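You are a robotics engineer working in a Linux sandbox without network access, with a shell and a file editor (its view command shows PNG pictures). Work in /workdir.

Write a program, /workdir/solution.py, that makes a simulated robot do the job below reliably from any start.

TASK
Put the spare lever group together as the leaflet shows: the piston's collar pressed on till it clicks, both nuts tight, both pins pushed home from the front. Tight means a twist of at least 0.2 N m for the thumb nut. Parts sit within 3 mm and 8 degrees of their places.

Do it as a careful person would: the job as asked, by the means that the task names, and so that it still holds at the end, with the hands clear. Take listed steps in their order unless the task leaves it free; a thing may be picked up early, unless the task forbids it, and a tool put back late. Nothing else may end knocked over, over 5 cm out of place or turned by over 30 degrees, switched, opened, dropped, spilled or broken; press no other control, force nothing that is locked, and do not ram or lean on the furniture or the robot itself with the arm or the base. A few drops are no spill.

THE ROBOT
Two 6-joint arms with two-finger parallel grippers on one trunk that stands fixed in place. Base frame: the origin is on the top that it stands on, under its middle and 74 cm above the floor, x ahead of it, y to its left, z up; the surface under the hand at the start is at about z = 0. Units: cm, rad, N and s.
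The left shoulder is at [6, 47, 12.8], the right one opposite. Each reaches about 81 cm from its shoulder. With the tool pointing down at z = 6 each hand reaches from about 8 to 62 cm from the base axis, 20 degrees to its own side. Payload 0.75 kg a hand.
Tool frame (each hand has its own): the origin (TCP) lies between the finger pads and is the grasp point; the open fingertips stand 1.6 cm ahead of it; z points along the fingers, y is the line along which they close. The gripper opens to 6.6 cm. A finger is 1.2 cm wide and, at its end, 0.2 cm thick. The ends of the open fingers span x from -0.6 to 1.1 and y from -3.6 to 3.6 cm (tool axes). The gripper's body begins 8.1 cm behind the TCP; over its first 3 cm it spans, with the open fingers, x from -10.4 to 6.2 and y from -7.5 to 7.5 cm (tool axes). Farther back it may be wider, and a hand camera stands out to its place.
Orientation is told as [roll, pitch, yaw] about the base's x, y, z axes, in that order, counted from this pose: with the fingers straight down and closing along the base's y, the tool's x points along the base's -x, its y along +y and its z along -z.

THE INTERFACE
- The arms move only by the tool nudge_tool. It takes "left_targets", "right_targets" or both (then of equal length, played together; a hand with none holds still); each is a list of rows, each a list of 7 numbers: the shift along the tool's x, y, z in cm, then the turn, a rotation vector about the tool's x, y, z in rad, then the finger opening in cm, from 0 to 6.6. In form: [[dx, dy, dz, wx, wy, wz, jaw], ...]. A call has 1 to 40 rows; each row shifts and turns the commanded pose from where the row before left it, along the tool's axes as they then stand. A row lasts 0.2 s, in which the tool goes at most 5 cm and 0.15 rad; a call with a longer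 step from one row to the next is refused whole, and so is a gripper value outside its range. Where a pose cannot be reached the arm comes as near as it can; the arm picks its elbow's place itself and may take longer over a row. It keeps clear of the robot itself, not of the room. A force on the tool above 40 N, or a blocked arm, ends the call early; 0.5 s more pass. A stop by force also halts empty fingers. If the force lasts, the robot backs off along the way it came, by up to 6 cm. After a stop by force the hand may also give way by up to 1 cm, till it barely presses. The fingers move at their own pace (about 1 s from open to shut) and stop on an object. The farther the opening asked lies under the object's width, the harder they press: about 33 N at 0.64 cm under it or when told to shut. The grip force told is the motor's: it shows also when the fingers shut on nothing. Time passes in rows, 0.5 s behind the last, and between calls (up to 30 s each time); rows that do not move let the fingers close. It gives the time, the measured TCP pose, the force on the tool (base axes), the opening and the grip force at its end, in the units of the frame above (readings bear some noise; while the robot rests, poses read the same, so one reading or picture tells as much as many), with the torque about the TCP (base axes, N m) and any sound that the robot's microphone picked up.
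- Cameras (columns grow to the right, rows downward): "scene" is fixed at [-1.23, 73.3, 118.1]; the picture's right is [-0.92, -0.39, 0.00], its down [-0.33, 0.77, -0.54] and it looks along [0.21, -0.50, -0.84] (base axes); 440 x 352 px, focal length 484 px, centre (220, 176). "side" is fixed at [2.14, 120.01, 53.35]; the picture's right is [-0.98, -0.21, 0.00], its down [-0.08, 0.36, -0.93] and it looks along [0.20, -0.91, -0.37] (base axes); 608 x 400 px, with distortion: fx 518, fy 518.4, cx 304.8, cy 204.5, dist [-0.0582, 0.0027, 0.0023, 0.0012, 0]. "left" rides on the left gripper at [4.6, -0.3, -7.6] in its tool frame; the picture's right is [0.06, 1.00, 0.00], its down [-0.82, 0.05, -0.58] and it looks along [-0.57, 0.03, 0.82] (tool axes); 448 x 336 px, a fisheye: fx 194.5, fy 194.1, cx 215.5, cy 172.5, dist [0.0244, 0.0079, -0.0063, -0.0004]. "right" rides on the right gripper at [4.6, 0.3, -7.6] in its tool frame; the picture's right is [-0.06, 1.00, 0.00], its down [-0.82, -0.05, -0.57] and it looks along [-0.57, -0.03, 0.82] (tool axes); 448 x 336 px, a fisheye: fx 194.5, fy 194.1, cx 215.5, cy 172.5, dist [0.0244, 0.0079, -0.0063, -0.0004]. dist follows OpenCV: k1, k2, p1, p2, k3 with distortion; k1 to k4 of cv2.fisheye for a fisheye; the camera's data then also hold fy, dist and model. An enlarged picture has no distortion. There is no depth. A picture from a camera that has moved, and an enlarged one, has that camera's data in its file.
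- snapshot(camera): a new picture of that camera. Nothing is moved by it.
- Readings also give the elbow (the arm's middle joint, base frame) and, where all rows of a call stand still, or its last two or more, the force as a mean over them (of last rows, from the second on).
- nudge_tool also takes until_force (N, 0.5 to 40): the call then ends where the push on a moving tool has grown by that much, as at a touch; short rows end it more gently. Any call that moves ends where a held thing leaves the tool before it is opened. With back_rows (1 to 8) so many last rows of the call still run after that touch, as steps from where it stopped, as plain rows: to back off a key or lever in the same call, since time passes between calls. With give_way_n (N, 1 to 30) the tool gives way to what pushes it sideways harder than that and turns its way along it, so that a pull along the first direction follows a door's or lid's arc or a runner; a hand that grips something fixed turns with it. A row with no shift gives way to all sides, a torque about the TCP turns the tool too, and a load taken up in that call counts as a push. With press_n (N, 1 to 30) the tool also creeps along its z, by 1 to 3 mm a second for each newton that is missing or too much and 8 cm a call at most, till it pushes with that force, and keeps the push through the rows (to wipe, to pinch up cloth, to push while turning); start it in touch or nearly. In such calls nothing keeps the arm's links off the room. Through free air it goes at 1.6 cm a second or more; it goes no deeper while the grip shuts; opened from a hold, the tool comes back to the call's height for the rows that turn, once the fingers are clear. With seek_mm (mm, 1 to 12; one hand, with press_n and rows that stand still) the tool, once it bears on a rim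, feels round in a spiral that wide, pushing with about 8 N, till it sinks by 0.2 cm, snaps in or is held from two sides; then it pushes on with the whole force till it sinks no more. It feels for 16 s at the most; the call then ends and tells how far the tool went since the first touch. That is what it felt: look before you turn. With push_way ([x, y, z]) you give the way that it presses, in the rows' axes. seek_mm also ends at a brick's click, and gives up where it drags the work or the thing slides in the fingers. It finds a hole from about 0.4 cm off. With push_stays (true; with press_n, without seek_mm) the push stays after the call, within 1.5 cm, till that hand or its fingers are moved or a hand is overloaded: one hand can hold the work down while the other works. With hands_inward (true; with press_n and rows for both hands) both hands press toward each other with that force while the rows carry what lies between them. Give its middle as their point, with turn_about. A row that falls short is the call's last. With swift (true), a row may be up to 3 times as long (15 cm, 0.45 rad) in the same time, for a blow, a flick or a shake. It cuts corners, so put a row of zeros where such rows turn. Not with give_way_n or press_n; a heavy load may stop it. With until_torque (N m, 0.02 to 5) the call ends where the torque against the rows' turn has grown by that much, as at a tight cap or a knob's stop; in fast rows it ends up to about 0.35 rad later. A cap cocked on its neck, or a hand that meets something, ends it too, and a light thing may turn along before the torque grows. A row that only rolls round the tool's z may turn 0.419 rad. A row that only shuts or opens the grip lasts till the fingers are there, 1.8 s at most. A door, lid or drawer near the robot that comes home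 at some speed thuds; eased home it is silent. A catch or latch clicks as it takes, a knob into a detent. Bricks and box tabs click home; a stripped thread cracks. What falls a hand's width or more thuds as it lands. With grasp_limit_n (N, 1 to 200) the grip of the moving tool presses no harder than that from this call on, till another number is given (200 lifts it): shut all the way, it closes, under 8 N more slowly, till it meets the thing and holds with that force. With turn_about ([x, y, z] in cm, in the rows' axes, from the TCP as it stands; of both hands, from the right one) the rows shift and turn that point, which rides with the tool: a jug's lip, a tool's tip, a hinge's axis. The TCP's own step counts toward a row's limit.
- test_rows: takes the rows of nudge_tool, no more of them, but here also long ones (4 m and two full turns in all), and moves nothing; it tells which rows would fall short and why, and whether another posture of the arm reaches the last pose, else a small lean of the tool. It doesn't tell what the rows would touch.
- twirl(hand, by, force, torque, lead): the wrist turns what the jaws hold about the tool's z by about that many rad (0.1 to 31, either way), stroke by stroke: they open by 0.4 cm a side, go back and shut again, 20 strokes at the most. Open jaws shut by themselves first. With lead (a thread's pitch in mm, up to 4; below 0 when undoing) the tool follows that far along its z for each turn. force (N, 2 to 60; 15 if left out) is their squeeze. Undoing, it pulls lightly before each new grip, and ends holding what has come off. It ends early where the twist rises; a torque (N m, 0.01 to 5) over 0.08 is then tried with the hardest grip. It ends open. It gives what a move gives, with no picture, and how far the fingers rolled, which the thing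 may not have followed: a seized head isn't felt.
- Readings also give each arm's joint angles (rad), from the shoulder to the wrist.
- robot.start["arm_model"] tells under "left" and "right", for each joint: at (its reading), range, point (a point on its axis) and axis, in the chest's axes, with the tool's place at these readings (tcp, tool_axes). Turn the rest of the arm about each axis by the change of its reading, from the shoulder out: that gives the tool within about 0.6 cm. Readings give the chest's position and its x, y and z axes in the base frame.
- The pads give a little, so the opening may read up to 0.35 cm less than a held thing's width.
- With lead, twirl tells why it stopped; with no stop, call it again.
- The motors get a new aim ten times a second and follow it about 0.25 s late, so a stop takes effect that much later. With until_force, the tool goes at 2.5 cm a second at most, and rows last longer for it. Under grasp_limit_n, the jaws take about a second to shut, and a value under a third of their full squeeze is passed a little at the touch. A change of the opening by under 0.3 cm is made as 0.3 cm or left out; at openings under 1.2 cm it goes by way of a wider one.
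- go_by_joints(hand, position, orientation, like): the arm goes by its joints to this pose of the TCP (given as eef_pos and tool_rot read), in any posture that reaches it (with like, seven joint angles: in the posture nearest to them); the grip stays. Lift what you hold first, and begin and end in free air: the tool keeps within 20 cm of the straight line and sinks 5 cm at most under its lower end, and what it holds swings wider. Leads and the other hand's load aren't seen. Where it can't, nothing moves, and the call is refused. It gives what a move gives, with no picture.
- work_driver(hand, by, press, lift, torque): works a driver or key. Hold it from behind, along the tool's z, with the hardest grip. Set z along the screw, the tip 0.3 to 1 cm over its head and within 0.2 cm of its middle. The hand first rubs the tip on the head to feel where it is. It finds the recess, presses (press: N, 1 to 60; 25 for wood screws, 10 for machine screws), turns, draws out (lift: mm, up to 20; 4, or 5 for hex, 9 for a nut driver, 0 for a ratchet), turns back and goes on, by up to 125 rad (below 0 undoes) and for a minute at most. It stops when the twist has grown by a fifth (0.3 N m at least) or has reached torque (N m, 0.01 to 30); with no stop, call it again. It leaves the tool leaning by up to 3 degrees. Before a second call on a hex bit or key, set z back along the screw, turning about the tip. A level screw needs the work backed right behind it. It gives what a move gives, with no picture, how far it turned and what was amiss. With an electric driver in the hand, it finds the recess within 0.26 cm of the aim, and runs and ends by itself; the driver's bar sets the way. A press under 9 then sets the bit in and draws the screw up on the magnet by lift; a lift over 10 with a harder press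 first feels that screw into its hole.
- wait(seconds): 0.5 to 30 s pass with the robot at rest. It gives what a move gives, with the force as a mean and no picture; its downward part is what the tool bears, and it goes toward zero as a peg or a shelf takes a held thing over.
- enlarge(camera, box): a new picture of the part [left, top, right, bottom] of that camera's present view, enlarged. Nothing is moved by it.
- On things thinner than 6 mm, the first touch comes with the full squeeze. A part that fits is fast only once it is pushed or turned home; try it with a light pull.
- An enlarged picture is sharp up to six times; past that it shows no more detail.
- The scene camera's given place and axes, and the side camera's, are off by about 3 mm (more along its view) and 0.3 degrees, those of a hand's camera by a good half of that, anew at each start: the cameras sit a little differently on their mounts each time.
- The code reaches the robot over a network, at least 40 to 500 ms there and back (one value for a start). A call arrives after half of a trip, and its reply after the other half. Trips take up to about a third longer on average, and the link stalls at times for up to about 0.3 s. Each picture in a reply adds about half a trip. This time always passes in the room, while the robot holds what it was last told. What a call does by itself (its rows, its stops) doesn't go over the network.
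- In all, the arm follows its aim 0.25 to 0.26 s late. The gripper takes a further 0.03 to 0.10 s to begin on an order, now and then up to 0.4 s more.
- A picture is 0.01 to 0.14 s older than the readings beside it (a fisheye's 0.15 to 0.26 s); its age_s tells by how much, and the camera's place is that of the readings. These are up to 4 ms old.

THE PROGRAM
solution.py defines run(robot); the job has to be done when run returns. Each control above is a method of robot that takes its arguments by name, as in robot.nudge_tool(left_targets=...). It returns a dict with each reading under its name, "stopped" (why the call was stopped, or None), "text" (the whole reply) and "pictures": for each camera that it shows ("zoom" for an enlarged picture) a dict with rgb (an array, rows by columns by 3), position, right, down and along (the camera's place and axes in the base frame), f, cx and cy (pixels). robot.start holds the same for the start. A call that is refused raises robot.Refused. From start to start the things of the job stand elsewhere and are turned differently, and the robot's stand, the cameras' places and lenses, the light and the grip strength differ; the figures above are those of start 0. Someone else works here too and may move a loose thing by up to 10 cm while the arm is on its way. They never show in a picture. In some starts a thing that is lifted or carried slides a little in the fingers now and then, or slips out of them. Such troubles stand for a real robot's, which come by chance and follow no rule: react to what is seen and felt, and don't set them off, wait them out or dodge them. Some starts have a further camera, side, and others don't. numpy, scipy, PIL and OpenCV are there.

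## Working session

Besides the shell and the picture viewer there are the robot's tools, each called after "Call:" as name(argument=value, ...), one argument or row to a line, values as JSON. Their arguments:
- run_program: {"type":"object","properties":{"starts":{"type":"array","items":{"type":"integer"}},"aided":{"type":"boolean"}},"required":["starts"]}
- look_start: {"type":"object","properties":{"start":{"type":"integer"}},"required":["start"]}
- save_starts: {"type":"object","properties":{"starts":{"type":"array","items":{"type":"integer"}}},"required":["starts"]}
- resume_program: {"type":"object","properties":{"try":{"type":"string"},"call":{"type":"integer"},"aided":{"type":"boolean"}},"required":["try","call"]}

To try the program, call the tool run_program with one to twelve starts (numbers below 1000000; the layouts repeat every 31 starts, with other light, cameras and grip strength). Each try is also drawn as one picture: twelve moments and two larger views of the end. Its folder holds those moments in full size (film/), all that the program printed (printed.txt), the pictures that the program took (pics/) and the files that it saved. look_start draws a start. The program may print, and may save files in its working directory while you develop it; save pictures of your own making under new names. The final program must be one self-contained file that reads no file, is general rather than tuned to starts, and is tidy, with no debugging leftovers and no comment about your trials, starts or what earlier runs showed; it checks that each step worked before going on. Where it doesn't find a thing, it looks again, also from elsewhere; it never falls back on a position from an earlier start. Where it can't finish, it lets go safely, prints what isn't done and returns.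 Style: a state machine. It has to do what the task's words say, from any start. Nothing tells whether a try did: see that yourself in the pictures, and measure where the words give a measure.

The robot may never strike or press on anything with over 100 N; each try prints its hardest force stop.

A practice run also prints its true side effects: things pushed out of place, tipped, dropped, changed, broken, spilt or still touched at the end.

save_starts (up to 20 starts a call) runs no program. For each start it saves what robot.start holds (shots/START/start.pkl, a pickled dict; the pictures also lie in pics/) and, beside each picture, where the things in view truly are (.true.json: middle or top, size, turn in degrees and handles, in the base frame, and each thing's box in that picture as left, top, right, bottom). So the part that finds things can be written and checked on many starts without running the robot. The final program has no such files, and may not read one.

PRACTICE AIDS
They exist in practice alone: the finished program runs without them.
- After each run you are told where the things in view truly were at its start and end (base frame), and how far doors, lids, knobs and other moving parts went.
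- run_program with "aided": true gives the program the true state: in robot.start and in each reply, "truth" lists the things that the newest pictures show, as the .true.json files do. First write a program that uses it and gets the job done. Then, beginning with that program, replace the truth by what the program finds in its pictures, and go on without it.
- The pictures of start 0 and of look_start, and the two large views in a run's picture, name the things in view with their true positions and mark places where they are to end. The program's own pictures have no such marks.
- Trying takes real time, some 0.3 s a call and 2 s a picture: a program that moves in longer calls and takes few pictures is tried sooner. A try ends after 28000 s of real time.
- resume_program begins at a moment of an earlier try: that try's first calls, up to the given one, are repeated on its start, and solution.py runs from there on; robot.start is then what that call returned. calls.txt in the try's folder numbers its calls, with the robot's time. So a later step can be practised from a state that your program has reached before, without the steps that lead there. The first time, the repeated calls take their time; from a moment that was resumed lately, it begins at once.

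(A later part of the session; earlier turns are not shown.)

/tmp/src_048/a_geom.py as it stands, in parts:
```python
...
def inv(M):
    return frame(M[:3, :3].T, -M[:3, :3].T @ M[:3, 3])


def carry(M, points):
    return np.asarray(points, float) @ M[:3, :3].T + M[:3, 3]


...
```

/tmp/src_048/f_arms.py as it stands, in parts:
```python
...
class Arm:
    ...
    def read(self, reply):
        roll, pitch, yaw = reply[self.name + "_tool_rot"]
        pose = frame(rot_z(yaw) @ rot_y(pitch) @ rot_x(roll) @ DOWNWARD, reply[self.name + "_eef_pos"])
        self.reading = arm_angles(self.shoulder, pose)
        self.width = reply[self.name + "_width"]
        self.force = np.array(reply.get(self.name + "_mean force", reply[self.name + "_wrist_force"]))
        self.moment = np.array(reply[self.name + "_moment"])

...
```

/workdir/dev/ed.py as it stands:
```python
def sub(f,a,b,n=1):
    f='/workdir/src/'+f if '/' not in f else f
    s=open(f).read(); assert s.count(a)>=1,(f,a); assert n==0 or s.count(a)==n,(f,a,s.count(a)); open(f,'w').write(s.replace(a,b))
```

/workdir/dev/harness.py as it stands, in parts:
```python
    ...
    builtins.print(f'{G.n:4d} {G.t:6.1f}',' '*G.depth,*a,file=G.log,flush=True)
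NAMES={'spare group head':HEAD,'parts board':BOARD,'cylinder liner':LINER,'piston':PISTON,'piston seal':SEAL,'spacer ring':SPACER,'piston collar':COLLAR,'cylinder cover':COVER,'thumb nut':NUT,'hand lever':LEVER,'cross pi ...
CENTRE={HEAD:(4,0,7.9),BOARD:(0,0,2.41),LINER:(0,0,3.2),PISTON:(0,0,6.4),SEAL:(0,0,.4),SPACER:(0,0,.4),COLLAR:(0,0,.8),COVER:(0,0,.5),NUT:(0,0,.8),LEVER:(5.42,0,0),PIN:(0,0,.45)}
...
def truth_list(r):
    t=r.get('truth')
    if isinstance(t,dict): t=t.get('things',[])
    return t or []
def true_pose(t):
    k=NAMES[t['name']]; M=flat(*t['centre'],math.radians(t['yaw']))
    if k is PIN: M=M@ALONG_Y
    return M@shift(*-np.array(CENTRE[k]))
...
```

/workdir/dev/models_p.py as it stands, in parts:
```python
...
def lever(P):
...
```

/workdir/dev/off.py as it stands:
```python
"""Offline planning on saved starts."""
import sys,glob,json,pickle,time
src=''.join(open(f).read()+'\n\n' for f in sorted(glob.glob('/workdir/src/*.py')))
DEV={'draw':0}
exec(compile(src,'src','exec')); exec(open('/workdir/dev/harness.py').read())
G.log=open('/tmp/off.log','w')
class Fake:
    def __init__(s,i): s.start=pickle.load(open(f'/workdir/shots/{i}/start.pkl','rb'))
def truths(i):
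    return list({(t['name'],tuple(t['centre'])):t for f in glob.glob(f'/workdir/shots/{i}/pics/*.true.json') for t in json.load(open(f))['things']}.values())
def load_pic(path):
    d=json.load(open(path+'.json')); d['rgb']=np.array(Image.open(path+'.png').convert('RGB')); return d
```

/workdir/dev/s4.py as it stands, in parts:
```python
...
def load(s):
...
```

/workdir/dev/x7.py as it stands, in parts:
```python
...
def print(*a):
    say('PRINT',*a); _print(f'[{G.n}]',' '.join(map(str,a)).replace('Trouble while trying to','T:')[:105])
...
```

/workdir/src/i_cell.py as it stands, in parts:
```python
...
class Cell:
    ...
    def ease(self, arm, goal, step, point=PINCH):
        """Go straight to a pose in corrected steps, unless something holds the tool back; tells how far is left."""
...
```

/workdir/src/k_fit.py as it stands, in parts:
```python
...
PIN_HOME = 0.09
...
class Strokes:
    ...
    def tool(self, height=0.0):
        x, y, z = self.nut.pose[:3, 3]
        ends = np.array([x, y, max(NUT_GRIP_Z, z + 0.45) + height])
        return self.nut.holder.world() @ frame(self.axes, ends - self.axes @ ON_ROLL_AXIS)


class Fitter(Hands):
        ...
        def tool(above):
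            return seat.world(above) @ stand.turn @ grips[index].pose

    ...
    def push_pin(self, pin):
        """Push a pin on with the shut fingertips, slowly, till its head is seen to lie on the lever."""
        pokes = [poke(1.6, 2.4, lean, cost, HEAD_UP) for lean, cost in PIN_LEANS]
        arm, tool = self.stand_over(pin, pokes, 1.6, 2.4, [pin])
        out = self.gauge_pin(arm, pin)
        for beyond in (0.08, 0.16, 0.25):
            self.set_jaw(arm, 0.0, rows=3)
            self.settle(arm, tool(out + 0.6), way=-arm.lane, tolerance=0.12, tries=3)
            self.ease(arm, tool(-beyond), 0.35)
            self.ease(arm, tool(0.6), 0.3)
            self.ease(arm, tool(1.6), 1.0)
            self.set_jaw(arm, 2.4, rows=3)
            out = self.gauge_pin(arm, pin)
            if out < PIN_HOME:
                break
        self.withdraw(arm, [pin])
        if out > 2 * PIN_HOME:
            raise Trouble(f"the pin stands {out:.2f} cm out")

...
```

```bash
cd /workdir && cat dev/fin2.py; for s in 207 211; do echo == $s; awk '/STATE.*push a pin/{f=1} f' runs/063_start$s/log.txt | grep -a -E "STATE|see (pin|lever)|ease|->|nudge" | cut -c1-190 | head -70; done; grep -a -i blocked runs/063_start206/log.txt | cut -c1-400
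```

```text
"""final truth in the head's frame, condensed; flags what is off"""
exec(open('/workdir/dev/off.py').read())
for f in sorted(sum((glob.glob(f'/workdir/runs/{a}*/calls.pkl') for a in sys.argv[1:]),[])):
    T={}
    for n,name,k,r in pickle.load(open(f,'rb')):
        L=truth_list(r)
        for nm in {t['name'] for t in L}:
            mine=[t for t in L if t['name']==nm]
            if len(mine)>=len(T.get(nm,[])): T[nm]=mine
    H=inv(true_pose(T['spare group head'][0]))
    lev=carry(H,T['hand lever'][0]['centre'])-(5.42,0,14.8)
    pins=sorted((carry(H,t['centre'])-(0,-.39,14.8) for t in T['cross pin']),key=lambda p:p[0])
    pins=[p-(x,0,0) for p,x in zip(pins,(-4.8,0))]
    log=open(f.replace('calls.pkl','log.txt'),errors='ignore').read()
    part=log[log.find('STATE fit | put a pin in'):]
    fails=len([1 for l in part.splitlines() if '    -> ' in l and 1.5<float(l.split('-> ')[1].split()[0] if l.split('-> ')[1][0] in '0123456789' else 0)<2.9])
    print(f.split('/')[3],'lever %.2f %.2f'%tuple(lev[:2]),'pins',*['%.2f %.2f'%tuple(p[:2]) for p in pins],'blocked',fails,'<<<' if max(norm(p) for p in [lev]+pins)>0.28 else '')
== 207
 879 1527.8  STATE fasten | push a pin home | real 1032 cpu 94
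 880 1531.2    . nudge l 3  pos [25.72 47.48 30.34] F [ 0.1 -0.3  0. ] M [0.03 0.   0.03] w 2.4 0.0  
 881 1540.1       . nudge r 40  pos [ 26.16 -48.03  29.82] F [6.1 1.2 4.8] M [-0.06 -0.16 -0.03] w 2.73 0.0  
 882 1541.0       . nudge r 1  pos [ 26.13 -48.04  29.8 ] F [6.7 0.3 4.3] M [-0.07 -0.18 -0.05] w 2.73 0.0  
 883 1542.2       . nudge r 2  pos [ 25.93 -47.84  30.06] F [ 0.7 -1.5 -4.7] M [ 0.08 -0.22  0.06] w 2.73 0.0  
 884 1549.8      . nudge l 34  pos [20.4   9.46 23.17] F [ 0.  -0.6  3.1] M [0.18 0.11 0.09] w 2.4 0.0  
 886 1551.8      . nudge l 4  pos [17.44  9.26 22.16] F [ 0.7 -8.6  3.2] M [0.17 0.08 0.08] w 2.4 0.1  
 887 1551.8       see lever OK score 0.70 n 405 chi 3.1 off [-0.07 -0.15  0.07] [ 0.4 -0.1 -0.5] sd 0.19 err [ 0.24 -0.04 -0.03] tilt 0.2/0 yaw -66.6/-67.0 cpu 0.2
 888 1555.2    . nudge l 10  pos [17.63  9.13 16.1 ] F [-0.9 -1.2  3.2] M [0.2  0.03 0.11] w 2.4 0.1  
 889 1555.2     see lever OK score 0.71 n 563 chi 3.3 off [-0.03 -0.   -0.06] [ 0.  -0.1 -0.2] sd 0.05 err [ 0.24 -0.01 -0.04] tilt 0.1/0 yaw -66.5/-67.0 cpu 0.2
 889 1555.2     see pin OK score 0.78 n 81 chi 1.4 off [ 0.06  0.11 -0.02] [ 1.7 -0.1  0.6] sd 0.24 err [ 0.26  0.01 -0.15] tilt 84.3/94 yaw -126.4/-64.0 cpu 0.1
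 890 1557.5   . nudge l 3  pos [17.63  9.08 15.94] F [0.3 2.1 1.6] M [-0.13 -0.03 -0.09] w 0.0 25.7  
 891 1558.8   . nudge l 3  pos [18.2   9.43 16.07] F [ 1.6 -8.1 -0.1] M [ 0.05 -0.09  0.04] w 0.0 25.7  
 891 1558.8   ease(left,_,0.35)
 892 1560.0    . nudge l 2  pos [18.56  9.57 16.05] F [-0.6 -2.8  1.4] M [ 0.15 -0.01  0.11] w 0.0 26.0  
 893 1561.2    . nudge l 2  pos [18.85  9.66 16.04] F [-1.1  0.  -1.2] M [-0.04 -0.04 -0.02] w 0.0 25.9  
 894 1562.3    . nudge l 2  pos [19.03  9.68 16.02] F [-2.7 -3.  -0.4] M [ 0.16 -0.06  0.07] w 0.0 26.0  
 895 1563.5    . nudge l 2  pos [19.05  9.64 16.04] F [-1.5 -2.1  0.6] M [ 0.17 -0.03  0.13] w 0.0 25.5  
 896 1564.7    . nudge l 2  pos [19.03  9.71 16.06] F [-1.4 -9.8  0.5] M [ 0.2  -0.07  0.08] w 0.0 26.2  
 896 1564.7    -> 0.16
 896 1564.7   ease(left,_,0.30)
 897 1565.8    . nudge l 2  pos [18.89  9.68 16.08] F [ 0.2  0.6 -2.2] M [-0.12 -0.04 -0.07] w 0.0 25.9  
 898 1567.3    . nudge l 3  pos [18.63  9.65 16.1 ] F [ 0.   1.4 -0.7] M [0.03 0.06 0.02] w 0.0 25.9  
 898 1567.3    -> 0.12
 898 1567.3   ease(left,_,1.00)
 899 1569.3    . nudge l 6  pos [17.76  9.36 16.16] F [ 0.7  0.5 -0.4] M [-0.12  0.04 -0.08] w 0.0 25.8  
 900 1570.5    . nudge l 2  pos [17.69  9.33 16.13] F [ 1.  -2.9  0.1] M [ 0.11 -0.05  0.  ] w 0.0 26.0  
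 901 1571.7    . nudge l 2  pos [17.68  9.33 16.12] F [-0.7 -3.6  1. ] M [ 0.18 -0.08  0.07] w 0.0 25.7  
 901 1571.7    -> 0.11
 902 1573.4   . nudge l 3  pos [17.7   9.35 16.11] F [-0.1 -3.5  0.6] M [-0.03  0.07 -0.06] w 2.4 0.1  
 903 1573.4     see lever OK score 0.68 n 580 chi 4.2 off [-0.05 -0.05  0.03] [ 0.  -0.3 -0.1] sd 0.05 err [ 0.24 -0.01 -0.05] tilt 0.1/0 yaw -66.5/-67.0 cpu 0.2
 903 1573.4     see pin OK score 0.76 n 76 chi 1.5 off [ 0.04 -0.26 -0.08] [ 0.1  0.4 -1. ] sd 0.24 err [ 0.3  -0.   -0.14] tilt 84.8/94 yaw -125.4/-63.0 cpu 0.1
 904 1576.9    . nudge l 10  pos [17.21  9.37 22.17] F [ 0.   1.  -5.7] M [-0.18 -0.06 -0.06] w 2.4 0.0  
 904 1576.9  STATE fasten | push a pin home | real 1055 cpu 96
 905 1578.9    . nudge l 3  pos [17.2   9.34 22.28] F [ 0.7  0.3 -4.3] M [-0.17 -0.06 -0.08] w 2.4 0.0  
 907 1580.7      . nudge l 3  pos [15.66 13.5  22.01] F [ 0.7 -7.6  2.6] M [-0.1   0.1  -0.11] w 2.4 0.0  
 908 1580.7       see lever OK score 0.71 n 472 chi 1.4 off [-0.01  0.03  0.07] [-0.1 -0.1  0.1] sd 0.12 err [ 0.23 -0.07 -0.05] tilt 0.1/0 yaw -66.6/-67.0 cpu 0.2
 909 1584.1    . nudge l 10  pos [15.53 13.35 16.04] F [ 0.1 -1.5  3.4] M [ 0.19 -0.03  0.13] w 2.4 0.2  
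 910 1584.1     see lever OK score 0.79 n 349 chi 1.1 off [-0.02  0.03 -0.03] [-0.1 -0.   0. ] sd 0.05 err [ 0.2  -0.04 -0.05] tilt 0.0/0 yaw -66.6/-67.0 cpu 0.1
 910 1584.1     see pin OK score 0.78 n 90 chi 4.0 off [0.11 0.1  0.03] [-0.3  0.1 -0.4] sd 0.25 err [ 0.24 -0.07 -0.14] tilt 86.3/94 yaw -126.9/-67.0 cpu 0.1
 911 1586.6   . nudge l 3  pos [15.5  13.43 15.9 ] F [-0.4 -2.3  4.2] M [0.18 0.03 0.13] w 0.0 25.5  
 912 1587.9   . nudge l 3  pos [15.95 13.74 16.  ] F [-1.7 -9.1  0.9] M [ 0.1  -0.09  0.14] w 0.0 25.7  
 913 1589.1   . nudge l 2  pos [16.09 13.71 16.  ] F [-1.4 -0.4 -0.6] M [ 0.14 -0.09  0.15] w 0.0 26.1  
 913 1589.1   ease(left,_,0.35)
 914 1590.2    . nudge l 2  pos [16.42 13.77 16.03] F [-0.7 -4.7  1.1] M [0.14 0.01 0.18] w 0.0 25.6  
 915 1591.6    . nudge l 3  pos [16.74 13.87 15.99] F [-1.5 -5.9  1.2] M [ 0.13 -0.12  0.12] w 0.0 26.2  
 916 1593.0    . nudge l 3  pos [16.94 13.98 15.95] F [-1.  -4.6  0.4] M [-0.07  0.08 -0.04] w 0.0 25.6  
 917 1594.1    . nudge l 2  pos [16.94 13.99 15.95] F [-1.8 -5.6 -0.4] M [-0.09  0.08 -0.1 ] w 0.0 26.1  
 918 1595.3    . nudge l 2  pos [16.9  14.13 15.97] F [-2.   1.9 -2.7] M [-0.15  0.16 -0.15] w 0.0 25.8  
 918 1595.3    -> 0.13
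 918 1595.3   ease(left,_,0.30)
 919 1596.5    . nudge l 2  pos [16.71 14.05 16.12] F [ 1.   0.7 -0.7] M [-0.07  0.09 -0.07] w 0.0 25.9  
 920 1597.6    . nudge l 2  pos [16.56 13.91 16.01] F [-1.   1.8 -1.1] M [ 0.2  -0.12  0.1 ] w 0.0 26.2  
 921 1598.8    . nudge l 2  pos [16.55 13.89 16.02] F [ 0.4 -0.5 -0.9] M [ 0.06 -0.07  0.  ] w 0.0 25.9  
 922 1599.9    . nudge l 2  pos [16.41 13.85 16.02] F [ 0.5  1.3 -2.1] M [-0.15 -0.01 -0.17] w 0.0 25.9  
 922 1599.9    -> -0.01
 922 1599.9   ease(left,_,1.00)
 923 1601.5    . nudge l 4  pos [15.5  13.46 16.03] F [-0.5 -3.7  1. ] M [ 0.13 -0.01  0.18] w 0.0 26.3  
 923 1601.5    -> -0.03
 924 1603.3   . nudge l 3  pos [15.49 13.43 16.06] F [ 1.1 -0.6  0.1] M [-0.04  0.12 -0.05] w 2.4 0.1  
 925 1603.3     see lever OK score 0.75 n 377 chi 2.6 off [-0.05 -0.03 -0.03] [ 0.  -0.1 -0. ] sd 0.05 err [ 0.21 -0.04 -0.05] tilt 0.0/0 yaw -66.6/-67.0 cpu 0.2
 925 1603.3     see pin OK score 0.68 n 95 chi 3.4 off [ 0.07 -0.36 -0.13] [ 1.7  0.2 -0.3] sd 0.25 err [ 0.28 -0.01 -0.17] tilt 85.1/94 yaw -125.7/-66.0 cpu 0.1
 926 1606.8    . nudge l 10  pos [15.04 13.43 22.  ] F [ 1.1  0.2 -5.2] M [-0.2  -0.02 -0.12] w 2.4 0.1  
 926 1606.8  STATE finish | push a pin home | real 1070 cpu 97
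 927 1614.8    . nudge l 36  pos [25.78 47.43 29.93] F [ 1.8 -0.5 -3.8] M [ 0.08 -0.21  0.  ] w 2.4 0.0  
 928 1616.0    . nudge l 2  pos [25.61 47.32 30.24] F [ 1.2  1.8 -4.2] M [-0.04 -0.19 -0.03] w 2.4 0.0  
== 211
1053 1727.1  STATE fasten | push a pin home | real 1175 cpu 87
1054 1729.4    . nudge r 3  pos [47.32 -6.62 21.53] F [ 1.7  0.7 -3.6] M [ 0.06 -0.01  0.03] w 2.45 0.0  
1056 1730.9      . nudge r 3  pos [48.02 -7.09 21.3 ] F [10.5  2.6 -2.7] M [0.07 0.02 0.22] w 2.45 0.1  
1057 1730.9       see lever OK score 0.58 n 156 chi 2.4 off [-0.06  0.08 -0.05] [ 0.2 -0.1 -0.1] sd 0.12 err [ 0.2  -0.32 -0.04] tilt 0.4/0 yaw 78.7/79.0 cpu 0.1
1058 1733.9    . nudge r 10  pos [48.06 -7.17 15.58] F [1.5 1.3 1.8] M [-0.22 -0.01 -0.17] w 2.45 0.1  
1059 1735.0    . nudge r 2  pos [48.11 -7.15 15.31] F [ 2.3  0.5 -0.9] M [0.15 0.   0.08] w 2.45 0.0  
1060 1735.0     see lever OK score 0.61 n 369 chi 25.1 off [ 0.04 -0.05 -0.28] [-1.3 -0.3  0.1] sd 0.10 err [ 0.24 -0.46 -0.04] tilt 0.6/0 yaw 79.8/79.0 cpu 0.2
1060 1735.0     see pin OK score 0.64 n 115 chi 29.7 off [-0.01 -0.06  0.5 ] [ 2.4  0.  -0.2] sd 0.21 err [-0.05 -0.09 -0.06] tilt 85.9/94 yaw -101.8/-84.0 cpu 0.1
1061 1737.2   . nudge r 3  pos [48.14 -7.16 15.3 ] F [ 1.7  0.3 -0.8] M [ 0.07 -0.04  0.22] w 0.0 22.9  
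1062 1738.6   . nudge r 3  pos [47.24 -6.94 15.44] F [-0.6 -1.   0.2] M [-0.07 -0.03 -0.11] w 0.0 22.0  
1063 1739.7   . nudge r 2  pos [47.32 -6.92 15.37] F [-0.7  0.  -0.7] M [0.16 0.03 0.14] w 0.0 22.6  
1063 1739.7   ease(right,_,0.35)
1064 1740.7    . nudge r 2  pos [47.05 -6.86 15.4 ] F [-2.2 -1.6 -0.5] M [-0.08  0.02 -0.23] w 0.0 22.6  
1065 1742.0    . nudge r 3  pos [46.98 -7.04 15.25] F [10.7  2.7 -3.5] M [ 0.06 -0.01  0.26] w 0.0 22.3  
1066 1743.3    . nudge r 3  pos [46.98 -7.03 15.28] F [ 4.2  0.1 -0.6] M [-0.17 -0.04  0.03] w 0.0 22.3  
1067 1744.5    . nudge r 3  pos [46.98 -7.02 15.3 ] F [-1.6 -1.4  0.7] M [-0.05  0.   -0.06] w 0.0 23.0  
1067 1744.5    -> 0.33
1067 1744.5   ease(right,_,0.30)
1068 1745.6    . nudge r 2  pos [47.23 -7.   15.31] F [ 4.8  2.  -2. ] M [ 0.09 -0.01  0.2 ] w 0.0 22.1  
1069 1746.7    . nudge r 2  pos [47.22 -7.   15.29] F [ 5.   2.  -1.1] M [ 0.06 -0.02  0.23] w 0.0 22.2  
1070 1747.7    . nudge r 2  pos [47.21 -7.   15.28] F [ 3.6  1.3 -1.6] M [ 0.07 -0.02  0.2 ] w 0.0 22.2  
1071 1748.8    . nudge r 2  pos [47.21 -7.   15.27] F [ 4.6  0.9 -1. ] M [ 0.11 -0.05  0.19] w 0.0 22.8  
1071 1748.8    -> 0.15
1071 1748.8   ease(right,_,1.00)
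1072 1750.8    . nudge r 7  pos [48.29 -7.04 15.18] F [-8.3 -3.2  1.2] M [-0.12  0.   -0.24] w 0.0 22.4  
1072 1750.8    -> 0.05
1073 1752.5   . nudge r 3  pos [48.27 -7.05 15.22] F [-6.3 -2.1  3.1] M [-0.2  -0.05 -0.19] w 2.41 0.0  
1074 1752.5     see lever OK score 0.58 n 390 chi 3.3 off [-0.    0.04 -0.03] [ 0.1 -0.3  0. ] sd 0.06 err [ 0.24 -0.39 -0.04] tilt 0.7/0 yaw 79.7/79.0 cpu 0.2
1074 1752.5     see pin OK score 0.65 n 117 chi 3.0 off [-0.03 -0.04  0.1 ] [ 0.3 -0.   0. ] sd 0.20 err [-0.07 -0.03 -0.04] tilt 85.9/94 yaw -102.1/-83.0 cpu 0.1
1075 1755.7    . nudge r 10  pos [48.68 -7.17 21.07] F [-0.9 -0.6 -4.4] M [ 0.16 -0.02  0.19] w 2.41 0.1  
1075 1755.7  STATE fasten | push a pin home | real 1192 cpu 89
1076 1757.1    . nudge r 3  pos [48.73 -7.14 21.2 ] F [-0.6  0.  -4.6] M [ 0.13 -0.02  0.06] w 2.41 0.0  
1077 1758.9      . nudge r 5  pos [ 47.61 -11.78  21.22] F [-10.   -2.3   0.1] M [-0.05 -0.02 -0.27] w 2.41 0.0  
1079 1760.4      . nudge r 3  pos [ 47.77 -11.66  16.89] F [-0.3 -0.2  2.9] M [-0.12  0.   -0.24] w 2.41 0.1  
1080 1760.4       see lever OK score 0.58 n 431 chi 3.6 off [ 0.05 -0.04  0.13] [ 0.2  0.3 -0.2] sd 0.12 err [ 0.2  -0.31 -0.04] tilt 0.5/0 yaw 79.5/79.0 cpu 0.2
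1081 1762.2    . nudge r 4  pos [ 47.49 -11.71  15.27] F [1.5 0.3 1.3] M [-0.17 -0.03 -0.25] w 2.41 0.0  
1082 1762.2     see lever OK score 0.58 n 240 chi 4.0 off [ 0.03 -0.01  0.09] [0.5 0.1 0.1] sd 0.07 err [ 0.19 -0.27 -0.04] tilt 0.5/0 yaw 79.1/79.0 cpu 0.2
1082 1762.2     see pin OK score 0.69 n 121 chi 0.4 off [-0.04  0.01  0.01] [ 0.3  0.7 -0.4] sd 0.24 err [ 0.08 -0.14 -0.08] tilt 86.3/94 yaw -102.1/-67.0 cpu 0.1
1083 1764.3   . nudge r 3  pos [ 47.45 -11.7   15.19] F [-0.2  0.8  3. ] M [-0.19  0.   -0.1 ] w 0.0 25.1  
1084 1765.6   . nudge r 3  pos [ 46.32 -11.51  15.4 ] F [10.1  3.3 -4.4] M [0.07 0.01 0.24] w 0.0 25.1  
1084 1765.6   ease(right,_,0.35)
1085 1766.6    . nudge r 2  pos [ 46.15 -11.36  15.39] F [ 1.3  0.5 -0.9] M [-0.13 -0.01 -0.23] w 0.0 24.9  
1086 1767.7    . nudge r 2  pos [ 46.02 -11.36  15.33] F [11.8  3.2 -4. ] M [0.06 0.02 0.24] w 0.0 25.4  
1087 1768.7    . nudge r 2  pos [ 46.01 -11.4   15.36] F [ 5.2  1.8 -1.5] M [-0.12 -0.06 -0.15] w 0.0 25.0  
1088 1769.8    . nudge r 2  pos [ 46.01 -11.43  15.29] F [ 9.8  2.2 -2.5] M [-0.06 -0.05 -0.02] w 0.0 24.8  
1088 1769.8    -> 0.19
1088 1769.8   ease(right,_,0.30)
1089 1770.9    . nudge r 2  pos [ 46.09 -11.44  15.32] F [ 1.  -0.2 -1.3] M [0.09 0.02 0.22] w 0.0 25.0  
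1090 1771.9    . nudge r 2  pos [ 46.28 -11.41  15.36] F [ 0.1 -0.8 -0.9] M [0.09 0.02 0.25] w 0.0 24.8  
1091 1773.0    . nudge r 2  pos [ 46.36 -11.49  15.32] F [ 1.   0.4 -1.5] M [0.24 0.03 0.16] w 0.0 24.9  
1091 1773.0    -> 0.11
1091 1773.0   ease(right,_,1.00)
1092 1775.1    . nudge r 7  pos [ 47.4  -11.7   15.35] F [-10.1  -2.3   1.8] M [-0.06 -0.05 -0.26] w 0.0 24.9  
1092 1775.1    -> 0.05
1093 1776.7   . nudge r 3  pos [ 47.47 -11.69  15.31] F [-6.  -0.7  2.2] M [-0.09  0.   -0.2 ] w 2.41 0.1  
1094 1776.7     see lever OK score 0.60 n 237 chi 1.6 off [-0.02 -0.01  0.05] [0.1 0.1 0. ] sd 0.06 err [ 0.19 -0.26 -0.04] tilt 0.4/0 yaw 79.0/79.0 cpu 0.2
1094 1776.7     see pin OK score 0.68 n 120 chi 0.1 off [-0.02 -0.01 -0.01] [ 0.1 -0.1  0. ] sd 0.23 err [ 0.09 -0.14 -0.06] tilt 86.2/94 yaw -102.2/-68.0 cpu 0.1
1095 1779.1    . nudge r 6  pos [ 47.81 -11.81  18.33] F [-1.3 -0.3 -4.2] M [ 0.15 -0.01  0.07] w 2.41 0.0  
1095 1779.1  STATE finish | push a pin home | real 1205 cpu 90
1096 1787.8    . nudge r 40  pos [ 26.07 -46.    29.87] F [5.2 1.8 3.2] M [ 0.07 -0.26 -0.02] w 2.41 0.1  
1097 1789.1    . nudge r 3  pos [ 25.56 -46.71  30.13] F [5.6 0.9 3.3] M [ 0.07 -0.19 -0.01] w 2.41 0.0  
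1098 1790.1    . nudge r 2  pos [ 25.79 -46.65  29.96] F [-4.1 -1.7 -5.4] M [ 0.04 -0.16  0.02] w 2.41 0.1  
```

```bash
cd /workdir && cat > dev/push.py <<'E'
exec(open('/workdir/dev/off.py').read())
import re
rows=[]
for f in sorted(sum((glob.glob(f'/workdir/runs/{a}*/calls.pkl') for a in sys.argv[1:]),[])):
    T={}
    for n,name,k,r in pickle.load(open(f,'rb')):
        L=truth_list(r)
        for nm in {t['name'] for t in L}:
            mine=[t for t in L if t['name']==nm]
            if len(mine)>=len(T.get(nm,[])): T[nm]=mine
    H=true_pose(T['spare group head'][0])
    c=np.mean([T[k][0]['centre'][:2] for k in ('piston','cylinder cover','cylinder liner','piston collar') if k in T],0)
    lev=np.array(T['hand lever'][0]['centre'][:2]); H[:2,3]=(c*2+H[:2,3])/3
    H=inv(H)
    pins=sorted((carry(H,t['centre'])-(0,-.39,14.8) for t in T['cross pin']),key=lambda p:-p[0])
    log=open(f.replace('calls.pkl','log.txt'),errors='ignore').read()
    parts=log.split('STATE fasten | push a pin home')[1:]
    if len(parts)!=2 or len(pins)!=2: continue
    for p,part,nm in zip(pins,parts,('bore','post')):
        lefts=[float(m) for m in re.findall(r'ease\(\w+,_,0.35\)\n(?:.*nudge.*\n)*.*-> (-?[\d.]+)',part)]
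        rows.append((f.split('/')[3],nm,lefts,-p[1]))
for r in sorted(rows,key=lambda r:r[3])[-22:]: print(r[0],r[1],r[2],'out %.2f'%r[3])
x=np.array([r[2][-1]-(0.08,.16,.25)[len(r[2])-1] for r in rows]); y=np.array([r[3] for r in rows])
print(len(rows),np.corrcoef(x,y)[0,1],x.mean(),x.std(),y.mean(),y.std(),np.bincount([len(r[2]) for r in rows]))
for r in sorted(rows,key=lambda r:r[2][-1])[-10:]: print(r[0],r[1],r[2],'out %.2f'%r[3])
E
python3 dev/push.py 055 056 058 060 063
```

```text
058_start132 bore [0.11] out 0.07
060_start160 bore [0.11] out 0.07
060_start160 post [0.13] out 0.07
056_start123 post [0.09] out 0.07
063_start203 post [0.12] out 0.08
060_start159 post [0.13] out 0.08
063_start201 post [0.21] out 0.08
063_start207 bore [0.16] out 0.08
063_start209 post [0.14] out 0.09
055_start106 post [] out 0.09
056_start116 post [0.15] out 0.09
060_start156 post [0.15] out 0.10
056_start116 bore [0.15] out 0.10
060_start158 post [0.1] out 0.10
055_start95 bore [] out 0.11
063_start207 post [0.13] out 0.11
055_start107 bore [] out 0.12
058_start132 post [0.09] out 0.12
055_start107 post [] out 0.13
055_start106 bore [] out 0.16
055_start98 post [] out 0.18
063_start211 bore [0.33] out 0.19Traceback (most recent call last):
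  File "/workdir/dev/push.py", line 23, in <module>
    x=np.array([r[2][-1]-(0.08,.16,.25)[len(r[2])-1] for r in rows]); y=np.array([r[3] for r in rows])
                ~~~~^^^^
IndexError: list index out of range
```

```bash
cd /workdir && python3 dev/push.py 056 058 060 063 | tail -12; cat src/h_moves.py | head -90; sed -n 1,213p src/f_arms.py | grep -n -A32 "def step_toward"
```

```text
063_start211 bore [0.33] out 0.19
94 0.17037264341221026 0.05861702127659575 0.06842609095251681 0.02440196729873438 0.045007724508320704 [ 0 94]
058_start148 post [0.18] out 0.01
056_start114 post [0.19] out 0.02
063_start206 post [0.19] out -0.04
063_start211 post [0.19] out 0.00
060_start153 post [0.2] out -0.02
060_start157 post [0.21] out 0.05
063_start201 post [0.21] out 0.08
063_start206 bore [0.25] out -0.01
063_start211 bore [0.33] out 0.19
058_start149 bore [0.66] out 0.06
# ---------------------------------------------------------------- planning to move a part

RELAY_COST, RELAY_AREA = 2.0, np.array([18.0, 0.0])
CROWDING = 13.0  # a part this near may be in the way of a hand


class Place:
    """Where a part is to rest: a pose on `holder`, or on the table if there is none.

    The part comes along `axis` from `back` cm away and is let go `drop` cm before it is there.
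    `gates` are the distances on that way at which it meets an opening.
    """

    slides = False

    def __init__(self, holder, pose, back, drop=0.05, gates=(), axis=UP):
        self.holder, self.pose, self.back, self.drop, self.gates, self.axis = holder, pose, back, drop, gates, axis

    def way(self):
        return self.holder.world()[:3, :3] @ self.axis if self.holder else self.axis

    def world(self, distance=0.0):
        return shift(*self.way() * distance) @ (self.holder.world() @ self.pose if self.holder else self.pose)

    def has_entered(self, pose):
        """Whether a part at this pose is past the first gate."""
        off = (pose - self.world())[:3, 3]
        along = off @ self.way()
        return bool(self.gates) and along < self.gates[0] - 0.3 and norm(off - along * self.way()) < 0.8

    def bends(self):
        """The distances between which the way in steps aside."""
        return ()


class PinHole(Place):
    """A pin's place in the lever. If the lever `slides`, the pin's tip takes it along to where the holes are in line."""

    TIP_IN, IN_LINE = 2.18, -0.04

    def __init__(self, lever, x, slides):
        super().__init__(lever, shift(x, -0.84, 0) @ ALONG_Y, 3.7, 0.08, [2.5], FRONT)
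        self.slides = slides

    def slid(self):
        return self.holder.pose[0, 3] - self.IN_LINE if self.slides else 0.0

    def world(self, distance=0.0):
        return shift(*-self.holder.world()[:3, 0] * self.slid() * (distance < self.TIP_IN)) @ super().world(distance)

    def bends(self):
        return (self.TIP_IN, self.TIP_IN - 0.01) if self.slid() > 0.25 else ()


class Move:
    """An arm and a grip to bring a part to a place, with how the arm stands to take it."""

    def __init__(self, arm, grip, place, take, cost):
        self.arm, self.grip, self.place, self.take, self.cost = arm, grip, place, take, cost


def wide_for(grip):
    return min(grip.width + 1.4, JAW_MAX)


def loose_for(width):
    return min(width + (1.4 if width < 2 else 0.8), JAW_MAX)


def way_off(kind, pose, grip, berth):
    """The straight way by which a part is taken up; the open fingers come by it too."""
    if berth:
        return berth.way() * max(1.0, float((berth.world(berth.back) - pose)[:3, 3] @ berth.way()))
    ends = carry(pose @ grip.pose, PINCH)[2]
    return UP * max(1.0, carry(pose, kind.points)[:, 2].max() - ends + 0.7)


def stand_to_take(arm, kind, pose, grip, room, berth, limit):
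    return best_stand(arm, pose, kind, grip, way_off(kind, pose, grip, berth), wide_for(grip), room, True, limit)


def stand_to_leave(arm, kind, place, grip, room, limit, drop, slack=0.0):
    back = place.way() * (place.back - drop)
    return best_stand(arm, place.world(drop), kind, grip, back, loose_for(grip.width), room, True, limit, slack)


def stand_with_load(arm, place, room, limit):
    """The stand for leaving the held part as it lies in the fingers, or None; and how far before its place to let go."""
    best, drop = None, place.drop
    for sooner in (0.0, 0.2, 0.45):
182:    def step_toward(self, goal, point, way, along):
183-        """The posture that brings `point` surest onto its goal; friction holds the joints that are not driven.
184-
185-        `along` is the error along `way` that is as bad as half a millimetre across it.
186-        """
187-        here = self.world()
188-        spot = carry(here, point)
189-        weights = np.zeros((6, 6))
190-        weights[:3, :3] = (EYE - np.outer(way, way)) / 0.05 + np.outer(way, way) / along
191-        weights[3:, 3:] = EYE / 0.009
192-        slopes = weights @ self.jacobian(spot)
193-        wanted = weights @ np.r_[carry(goal, point) - spot, gap(here, goal)[3:]]
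194-        scatter, usual = self.scatter(), usual_band(self.q)
195-        shaken = np.clip(1 - 0.6 * self.band(self.q) / np.sqrt(np.diag(scatter)), 0, 1)
196-        options = []
197-        for used in itertools.product((False, True), repeat=6):
198-            used, change = np.array(used), np.zeros(6)
199-            change[used] = np.linalg.lstsq(slopes[:, used], wanted, rcond=None)[0]
200-            H = slopes @ (np.c_[np.eye(6), -np.diag(np.sign(change) * usual)] * used[:, None])
201-            S = slopes * np.where(used, 1, shaken)
202-            doubt = np.trace(H @ self.drag_cov @ H.T + S @ scatter @ S.T)
203-            options.append((norm(slopes @ change - wanted) ** 2 + doubt, change))
204-        return self.q + min(options, key=lambda o: o[0])[1]
205-
206-
207-def rows_between(poses):
208-    """The rows that take the tool from the first pose through the others."""
209-    steps = []
210-    for a, b in zip(poses, poses[1:]):
211-        count = int(max(norm(gap(a, b)[:3]) / 4.8, norm(gap(a, b)[3:]) / 0.148)) + 1
212-        steps += [inv(blend(a, b, i / count)) @ blend(a, b, (i + 1) / count) for i in range(count)]
213-    return [[*map(float, s[:3, 3]), *map(float, rotvec(s[:3, :3]))] for s in steps]
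```

```bash
cd /workdir && python3 - <<'E'
exec(open('dev/ed.py').read())
sub('k_fit.py','''            self.ease(arm, tool(-beyond), 0.35)
''','''            felt_out = self.ease(arm, tool(-beyond), 0.35) - beyond
''')
sub('k_fit.py','''            if out < PIN_HOME:
                break''','''            if out < PIN_HOME and felt_out < 2 * PIN_HOME:
                break''')
sub('k_fit.py','till its head is seen to lie on the lever."""','till its head is seen and felt to lie on the lever."""')
E
awk '$1>=716 && $1<=742' runs/063_start201/log.txt | cut -c1-200;  awk '$1>=694 && $1<=712' runs/063_start210/log.txt | cut -c1-200
```

```text
 716 1207.4   . nudge l 5  pos [40.12  3.05 12.63] F [-6.4  7.6 -2.4] M [-0.1  -0.13  0.01] w 3.27 0.0  
 717 1207.4     see group head OK score 0.89 n 95 chi 0.5 off [-0.02  0.03  0.02] [ 0.1 -0.   0.1] sd 0.11 err [0.59 0.11 0.01] tilt 0.2/0 yaw -87.8/-88.0 cpu 0.2
 717 1207.4     see thumb nut OK score 0.62 n 85 chi 0.1 off [0.01 0.   0.01] [-0.2  0.1  0.1] sd 0.14 err [0.65 0.14 0.  ] tilt 1.1/0 yaw -87.8/-159.0 cpu 0.0
 717 1207.4     settled across 0.05 along -0.12 turn 1.1 band [1.04 0.85 0.78 1.37 0.93 0.98]
 717 1207.4     settled across 0.05 along -0.12 turn 1.1 band [1.04 0.85 0.78 1.37 0.93 0.98]
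 718 1209.1   . nudge l 2 {'grasp_limit_n': 200} pos [40.16  2.97 12.64] F [ 2.1 -3.  -0.6] M [0.09 0.04 0.01] w 2.52 33.0  
 719 1210.2   . nudge l 28 {'until_torque': 0.18} pos [40.16  2.97 12.64] F [ 4.6 -5.8  2.7] M [ 0.26  0.15 -0.19] w 2.52 33.1 ['stopped in row 3 (left hand): the torque grew by the amount asked; the 
 720 1211.7   . nudge l 3  pos [40.16  2.98 12.63] F [ 4.8 -5.1  2. ] M [0.08 0.12 0.  ] w 3.22 0.1  
 721 1213.0   . nudge l 3  pos [40.16  2.98 12.62] F [ 1.8 -2.4  1.1] M [ 0.03  0.06 -0.04] w 3.22 0.0  
 722 1214.0   . nudge l 2  pos [40.16  2.99 12.62] F [ 1.5 -2.5  0.4] M [ 0.02  0.06 -0.03] w 3.22 0.1  
 722 1214.0     settled across 0.04 along -0.13 turn 1.1 band [1.04 0.85 0.78 1.37 0.93 0.97]
 722 1214.0     settled across 0.04 along -0.13 turn 1.1 band [1.04 0.85 0.78 1.37 0.93 0.97]
 723 1215.3   . nudge l 2 {'grasp_limit_n': 200} pos [40.17  2.98 12.61] F [ 1.1 -1.8  0.9] M [ 0.1   0.22 -0.03] w 2.51 32.8  
 724 1216.7   . nudge l 4  pos [40.17  2.98 12.61] F [ 7.5 -9.7  5.7] M [0.36 0.37 0.16] w 2.51 33.3  
 725 1218.2   . nudge l 4  pos [40.18  2.98 12.6 ] F [ 3.6 -4.3  1.8] M [0.4  0.32 0.29] w 2.52 33.1  
 726 1219.6   . nudge l 4  pos [40.18  2.98 12.6 ] F [ 4.4 -6.   3.7] M [0.26 0.34 0.21] w 2.52 33.0  
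 727 1221.0   . nudge l 4  pos [40.19  2.98 12.61] F [-7.1  7.4  0.9] M [-0.02  0.08  0.23] w 2.52 32.7  
 728 1222.5   . nudge l 4  pos [40.21  2.98 12.63] F [-6.7  8.8 -0.3] M [-0.17 -0.03  0.18] w 2.52 33.1  
 729 1223.9   . nudge l 4  pos [40.21  3.   12.61] F [ 6.7 -9.6  6.2] M [0.29 0.34 0.18] w 2.51 33.2  
 730 1225.4   . nudge l 4  pos [40.23  3.   12.62] F [ 4.2 -6.7  1.9] M [0.48 0.25 0.12] w 2.48 33.2  
 731 1226.8   . nudge l 4  pos [40.19  2.98 12.61] F [ 3.6 -5.8  2.8] M [0.32 0.25 0.19] w 2.46 33.0  
 732 1228.7   . nudge l 3  pos [40.17  2.98 12.6 ] F [ 4.5 -3.8  1.4] M [0.02 0.05 0.01] w 3.26 0.0  
 733 1230.5   . nudge l 5  pos [40.17  2.99 12.42] F [ 2.6 -3.1 -0.1] M [ 0.07  0.05 -0.02] w 3.26 0.0  
 734 1230.5     see group head OK score 0.91 n 90 chi 0.2 off [ 0.01 -0.03 -0.01] [ 0.  0. -0.] sd 0.11 err [0.57 0.1  0.01] tilt 0.2/0 yaw -87.8/-88.0 cpu 0.1
 734 1230.5     see thumb nut OK score 0.62 n 85 chi 0.1 off [ 0.01 -0.01  0.02] [ 0.2 -0.  -0.1] sd 0.14 err [ 0.63  0.14 -0.01] tilt 1.1/0 yaw -87.7/174.0 cpu 0.0
 735 1232.0   . nudge l 2  pos [40.17  3.   12.41] F [ 3.4 -4.6  1.6] M [ 0.03  0.11 -0.04] w 3.26 0.0  
 736 1233.0   . nudge l 2  pos [40.16  3.   12.4 ] F [ 4.5 -4.4  2.6] M [ 0.08  0.08 -0.01] w 3.26 0.0  
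 737 1234.1   . nudge l 2  pos [40.16  3.01 12.39] F [ 2.5 -4.8  1.8] M [-0.02  0.12 -0.04] w 3.26 0.1  
 737 1234.1     settled across 0.03 along -0.35 turn 1.1 band [1.04 0.85 0.78 1.37 0.93 0.97]
 738 1235.2   . nudge l 2  pos [40.15  3.04 12.29] F [ 6.7 -8.3  3.6] M [ 0.19  0.19 -0.02] w 3.26 0.1  
 739 1236.3   . nudge l 2  pos [40.15  3.05 12.13] F [ 7.  -8.5  5. ] M [ 0.22  0.24 -0.04] w 3.26 0.0  
 740 1237.4   . nudge l 2  pos [40.15  3.05 12.13] F [  6.3 -10.1   5.7] M [ 0.27  0.2  -0.04] w 3.27 0.4  
 740 1237.4     settled across 0.03 along -0.61 turn 1.0 band [1.04 0.85 0.78 1.37 0.93 0.97]
 740 1237.4  TRACE centre_on_nut < grip_hard < tighten < turn_nut < fasten
 740 1237.4  CHECKPOINT t740 740
 740 1237.4  PRINT Trouble while trying to tighten a thumb nut: the fingers are not level with the thumb nut
 740 1237.4  STATE recover | tighten a thumb nut | real 841 cpu 68
 740 1237.4  check_load(left,_)
 740 1237.4  retreat(left)
 741 1239.3   . nudge l 3 {'grasp_limit_n': 200} pos [40.22  3.   12.17] F [ 3.9 -5.6  2.9] M [0.01 0.02 0.  ] w 4.05 0.0  
 741 1239.3   withdraw(left,_)
 742 1242.1    . nudge l 11  pos [40.06  3.11 18.55] F [  9.9 -12.9   4.3] M [0.18 0.17 0.02] w 4.06 0.0  
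 742 1242.1  check_load(right,_)
 742 1242.1  retreat(right)
 742 1242.1  STATE fasten | tighten a thumb nut | real 845 cpu 68
 742 1242.1  grasp_nut(thumb nut)
 694 1406.1   . nudge l 2 {'grasp_limit_n': 200} pos [39.19  0.47 12.77] F [0.  0.1 0.6] M [ 0.12  0.05 -0.04] w 2.51 33.0  
 695 1407.8   . nudge l 4  pos [39.22  0.49 12.77] F [ 2.2 -3.3  2.1] M [0.19 0.32 0.11] w 2.51 33.0  
 696 1409.5   . nudge l 4  pos [39.17  0.43 12.78] F [ 0.4 -1.3  0.5] M [0.01 0.25 0.29] w 2.47 33.3  
 697 1411.2   . nudge l 4  pos [39.13  0.39 12.79] F [-2.3  1.9 -0.2] M [-0.19  0.03  0.41] w 2.51 33.0  
 698 1412.9   . nudge l 4  pos [39.1   0.37 12.78] F [  8.4 -13.8  10.3] M [0.21 0.37 0.39] w 2.51 33.0  
 699 1414.7   . nudge l 4  pos [39.07  0.37 12.76] F [ 4.  -9.3  4. ] M [0.09 0.26 0.33] w 2.51 33.1  
 700 1416.3   . nudge l 4  pos [38.96  0.33 12.76] F [  6.3 -12.2   9. ] M [0.2  0.33 0.31] w 2.51 33.1  
 701 1418.0   . nudge l 4  pos [38.79  0.35 12.76] F [-6.4  6.2 -0.4] M [-0.06 -0.03  0.1 ] w 2.47 33.4  
 702 1419.7   . nudge l 4  pos [38.67  0.35 12.74] F [-7.6  5.9 -0.2] M [0.2  0.04 0.29] w 2.43 32.6  
 703 1421.9   . nudge l 3  pos [38.62  0.32 12.74] F [ 0.2 -1.8 -0.1] M [-0.06 -0.05  0.  ] w 3.23 0.1  
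 704 1423.8   . nudge l 5  pos [38.62  0.26 12.69] F [ 3.2 -5.2  1.8] M [ 0.06 -0.01 -0.02] w 3.27 0.9  
 705 1423.8     see group head OK score 0.85 n 80 chi 0.3 off [-0.02  0.01  0.  ] [-0.   0.1 -0.2] sd 0.11 err [0.3  0.31 0.01] tilt 0.1/0 yaw -89.8/-90.0 cpu 0.2
 705 1423.8     see thumb nut OK score 0.58 n 86 chi 1.7 off [-0.    0.    0.01] [ 0.8 -0.8 -0.7] sd 0.14 err [ 0.33  0.39 -0.04] tilt 1.6/0 yaw -89.9/49.0 cpu 0.0
 706 1426.0   . nudge l 2  pos [38.97  0.38 12.31] F [ 4.7 -7.4  3.1] M [0.08 0.08 0.04] w 3.23 0.0  
 707 1427.3   . nudge l 2  pos [39.07  0.42 12.28] F [ 1.8 -4.8  3.1] M [0.06 0.08 0.  ] w 3.23 0.1  
 708 1428.5   . nudge l 2  pos [39.07  0.43 12.28] F [ 3.  -4.6  2.2] M [ 0.09  0.15 -0.03] w 3.23 0.1  
 708 1428.5     settled across 0.05 along -0.55 turn 1.3 band [1.15 1.02 0.98 1.01 0.4  0.81]
 709 1429.8   . nudge l 2  pos [39.07  0.43 12.28] F [ 2.6 -4.   2.5] M [0.1  0.14 0.  ] w 3.23 0.0  
 710 1431.1   . nudge l 2  pos [39.07  0.43 12.28] F [ 1.2 -4.2  2.3] M [0.06 0.13 0.04] w 3.23 0.1  
 711 1432.4   . nudge l 2  pos [39.06  0.43 12.28] F [ 2.  -3.8  2. ] M [0.08 0.13 0.  ] w 3.23 0.1  
 711 1432.4     settled across 0.05 along -0.55 turn 1.3 band [1.16 1.02 0.98 1.02 0.4  0.96]
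 711 1432.4  TRACE centre_on_nut < grip_hard < tighten < turn_nut < fasten
 711 1432.4  CHECKPOINT t711 711
 711 1432.4  PRINT Trouble while trying to tighten a thumb nut: the fingers are not level with the thumb nut
 711 1432.4  STATE recover | tighten a thumb nut | real 881 cpu 58
 711 1432.4  check_load(left,_)
 711 1432.4  retreat(left)
 712 1434.3   . nudge l 3 {'grasp_limit_n': 200} pos [39.06  0.43 12.37] F [-4.5  6.7 -2.6] M [-0.08 -0.16  0.01] w 4.03 0.0  
 712 1434.3   withdraw(left,_)
```

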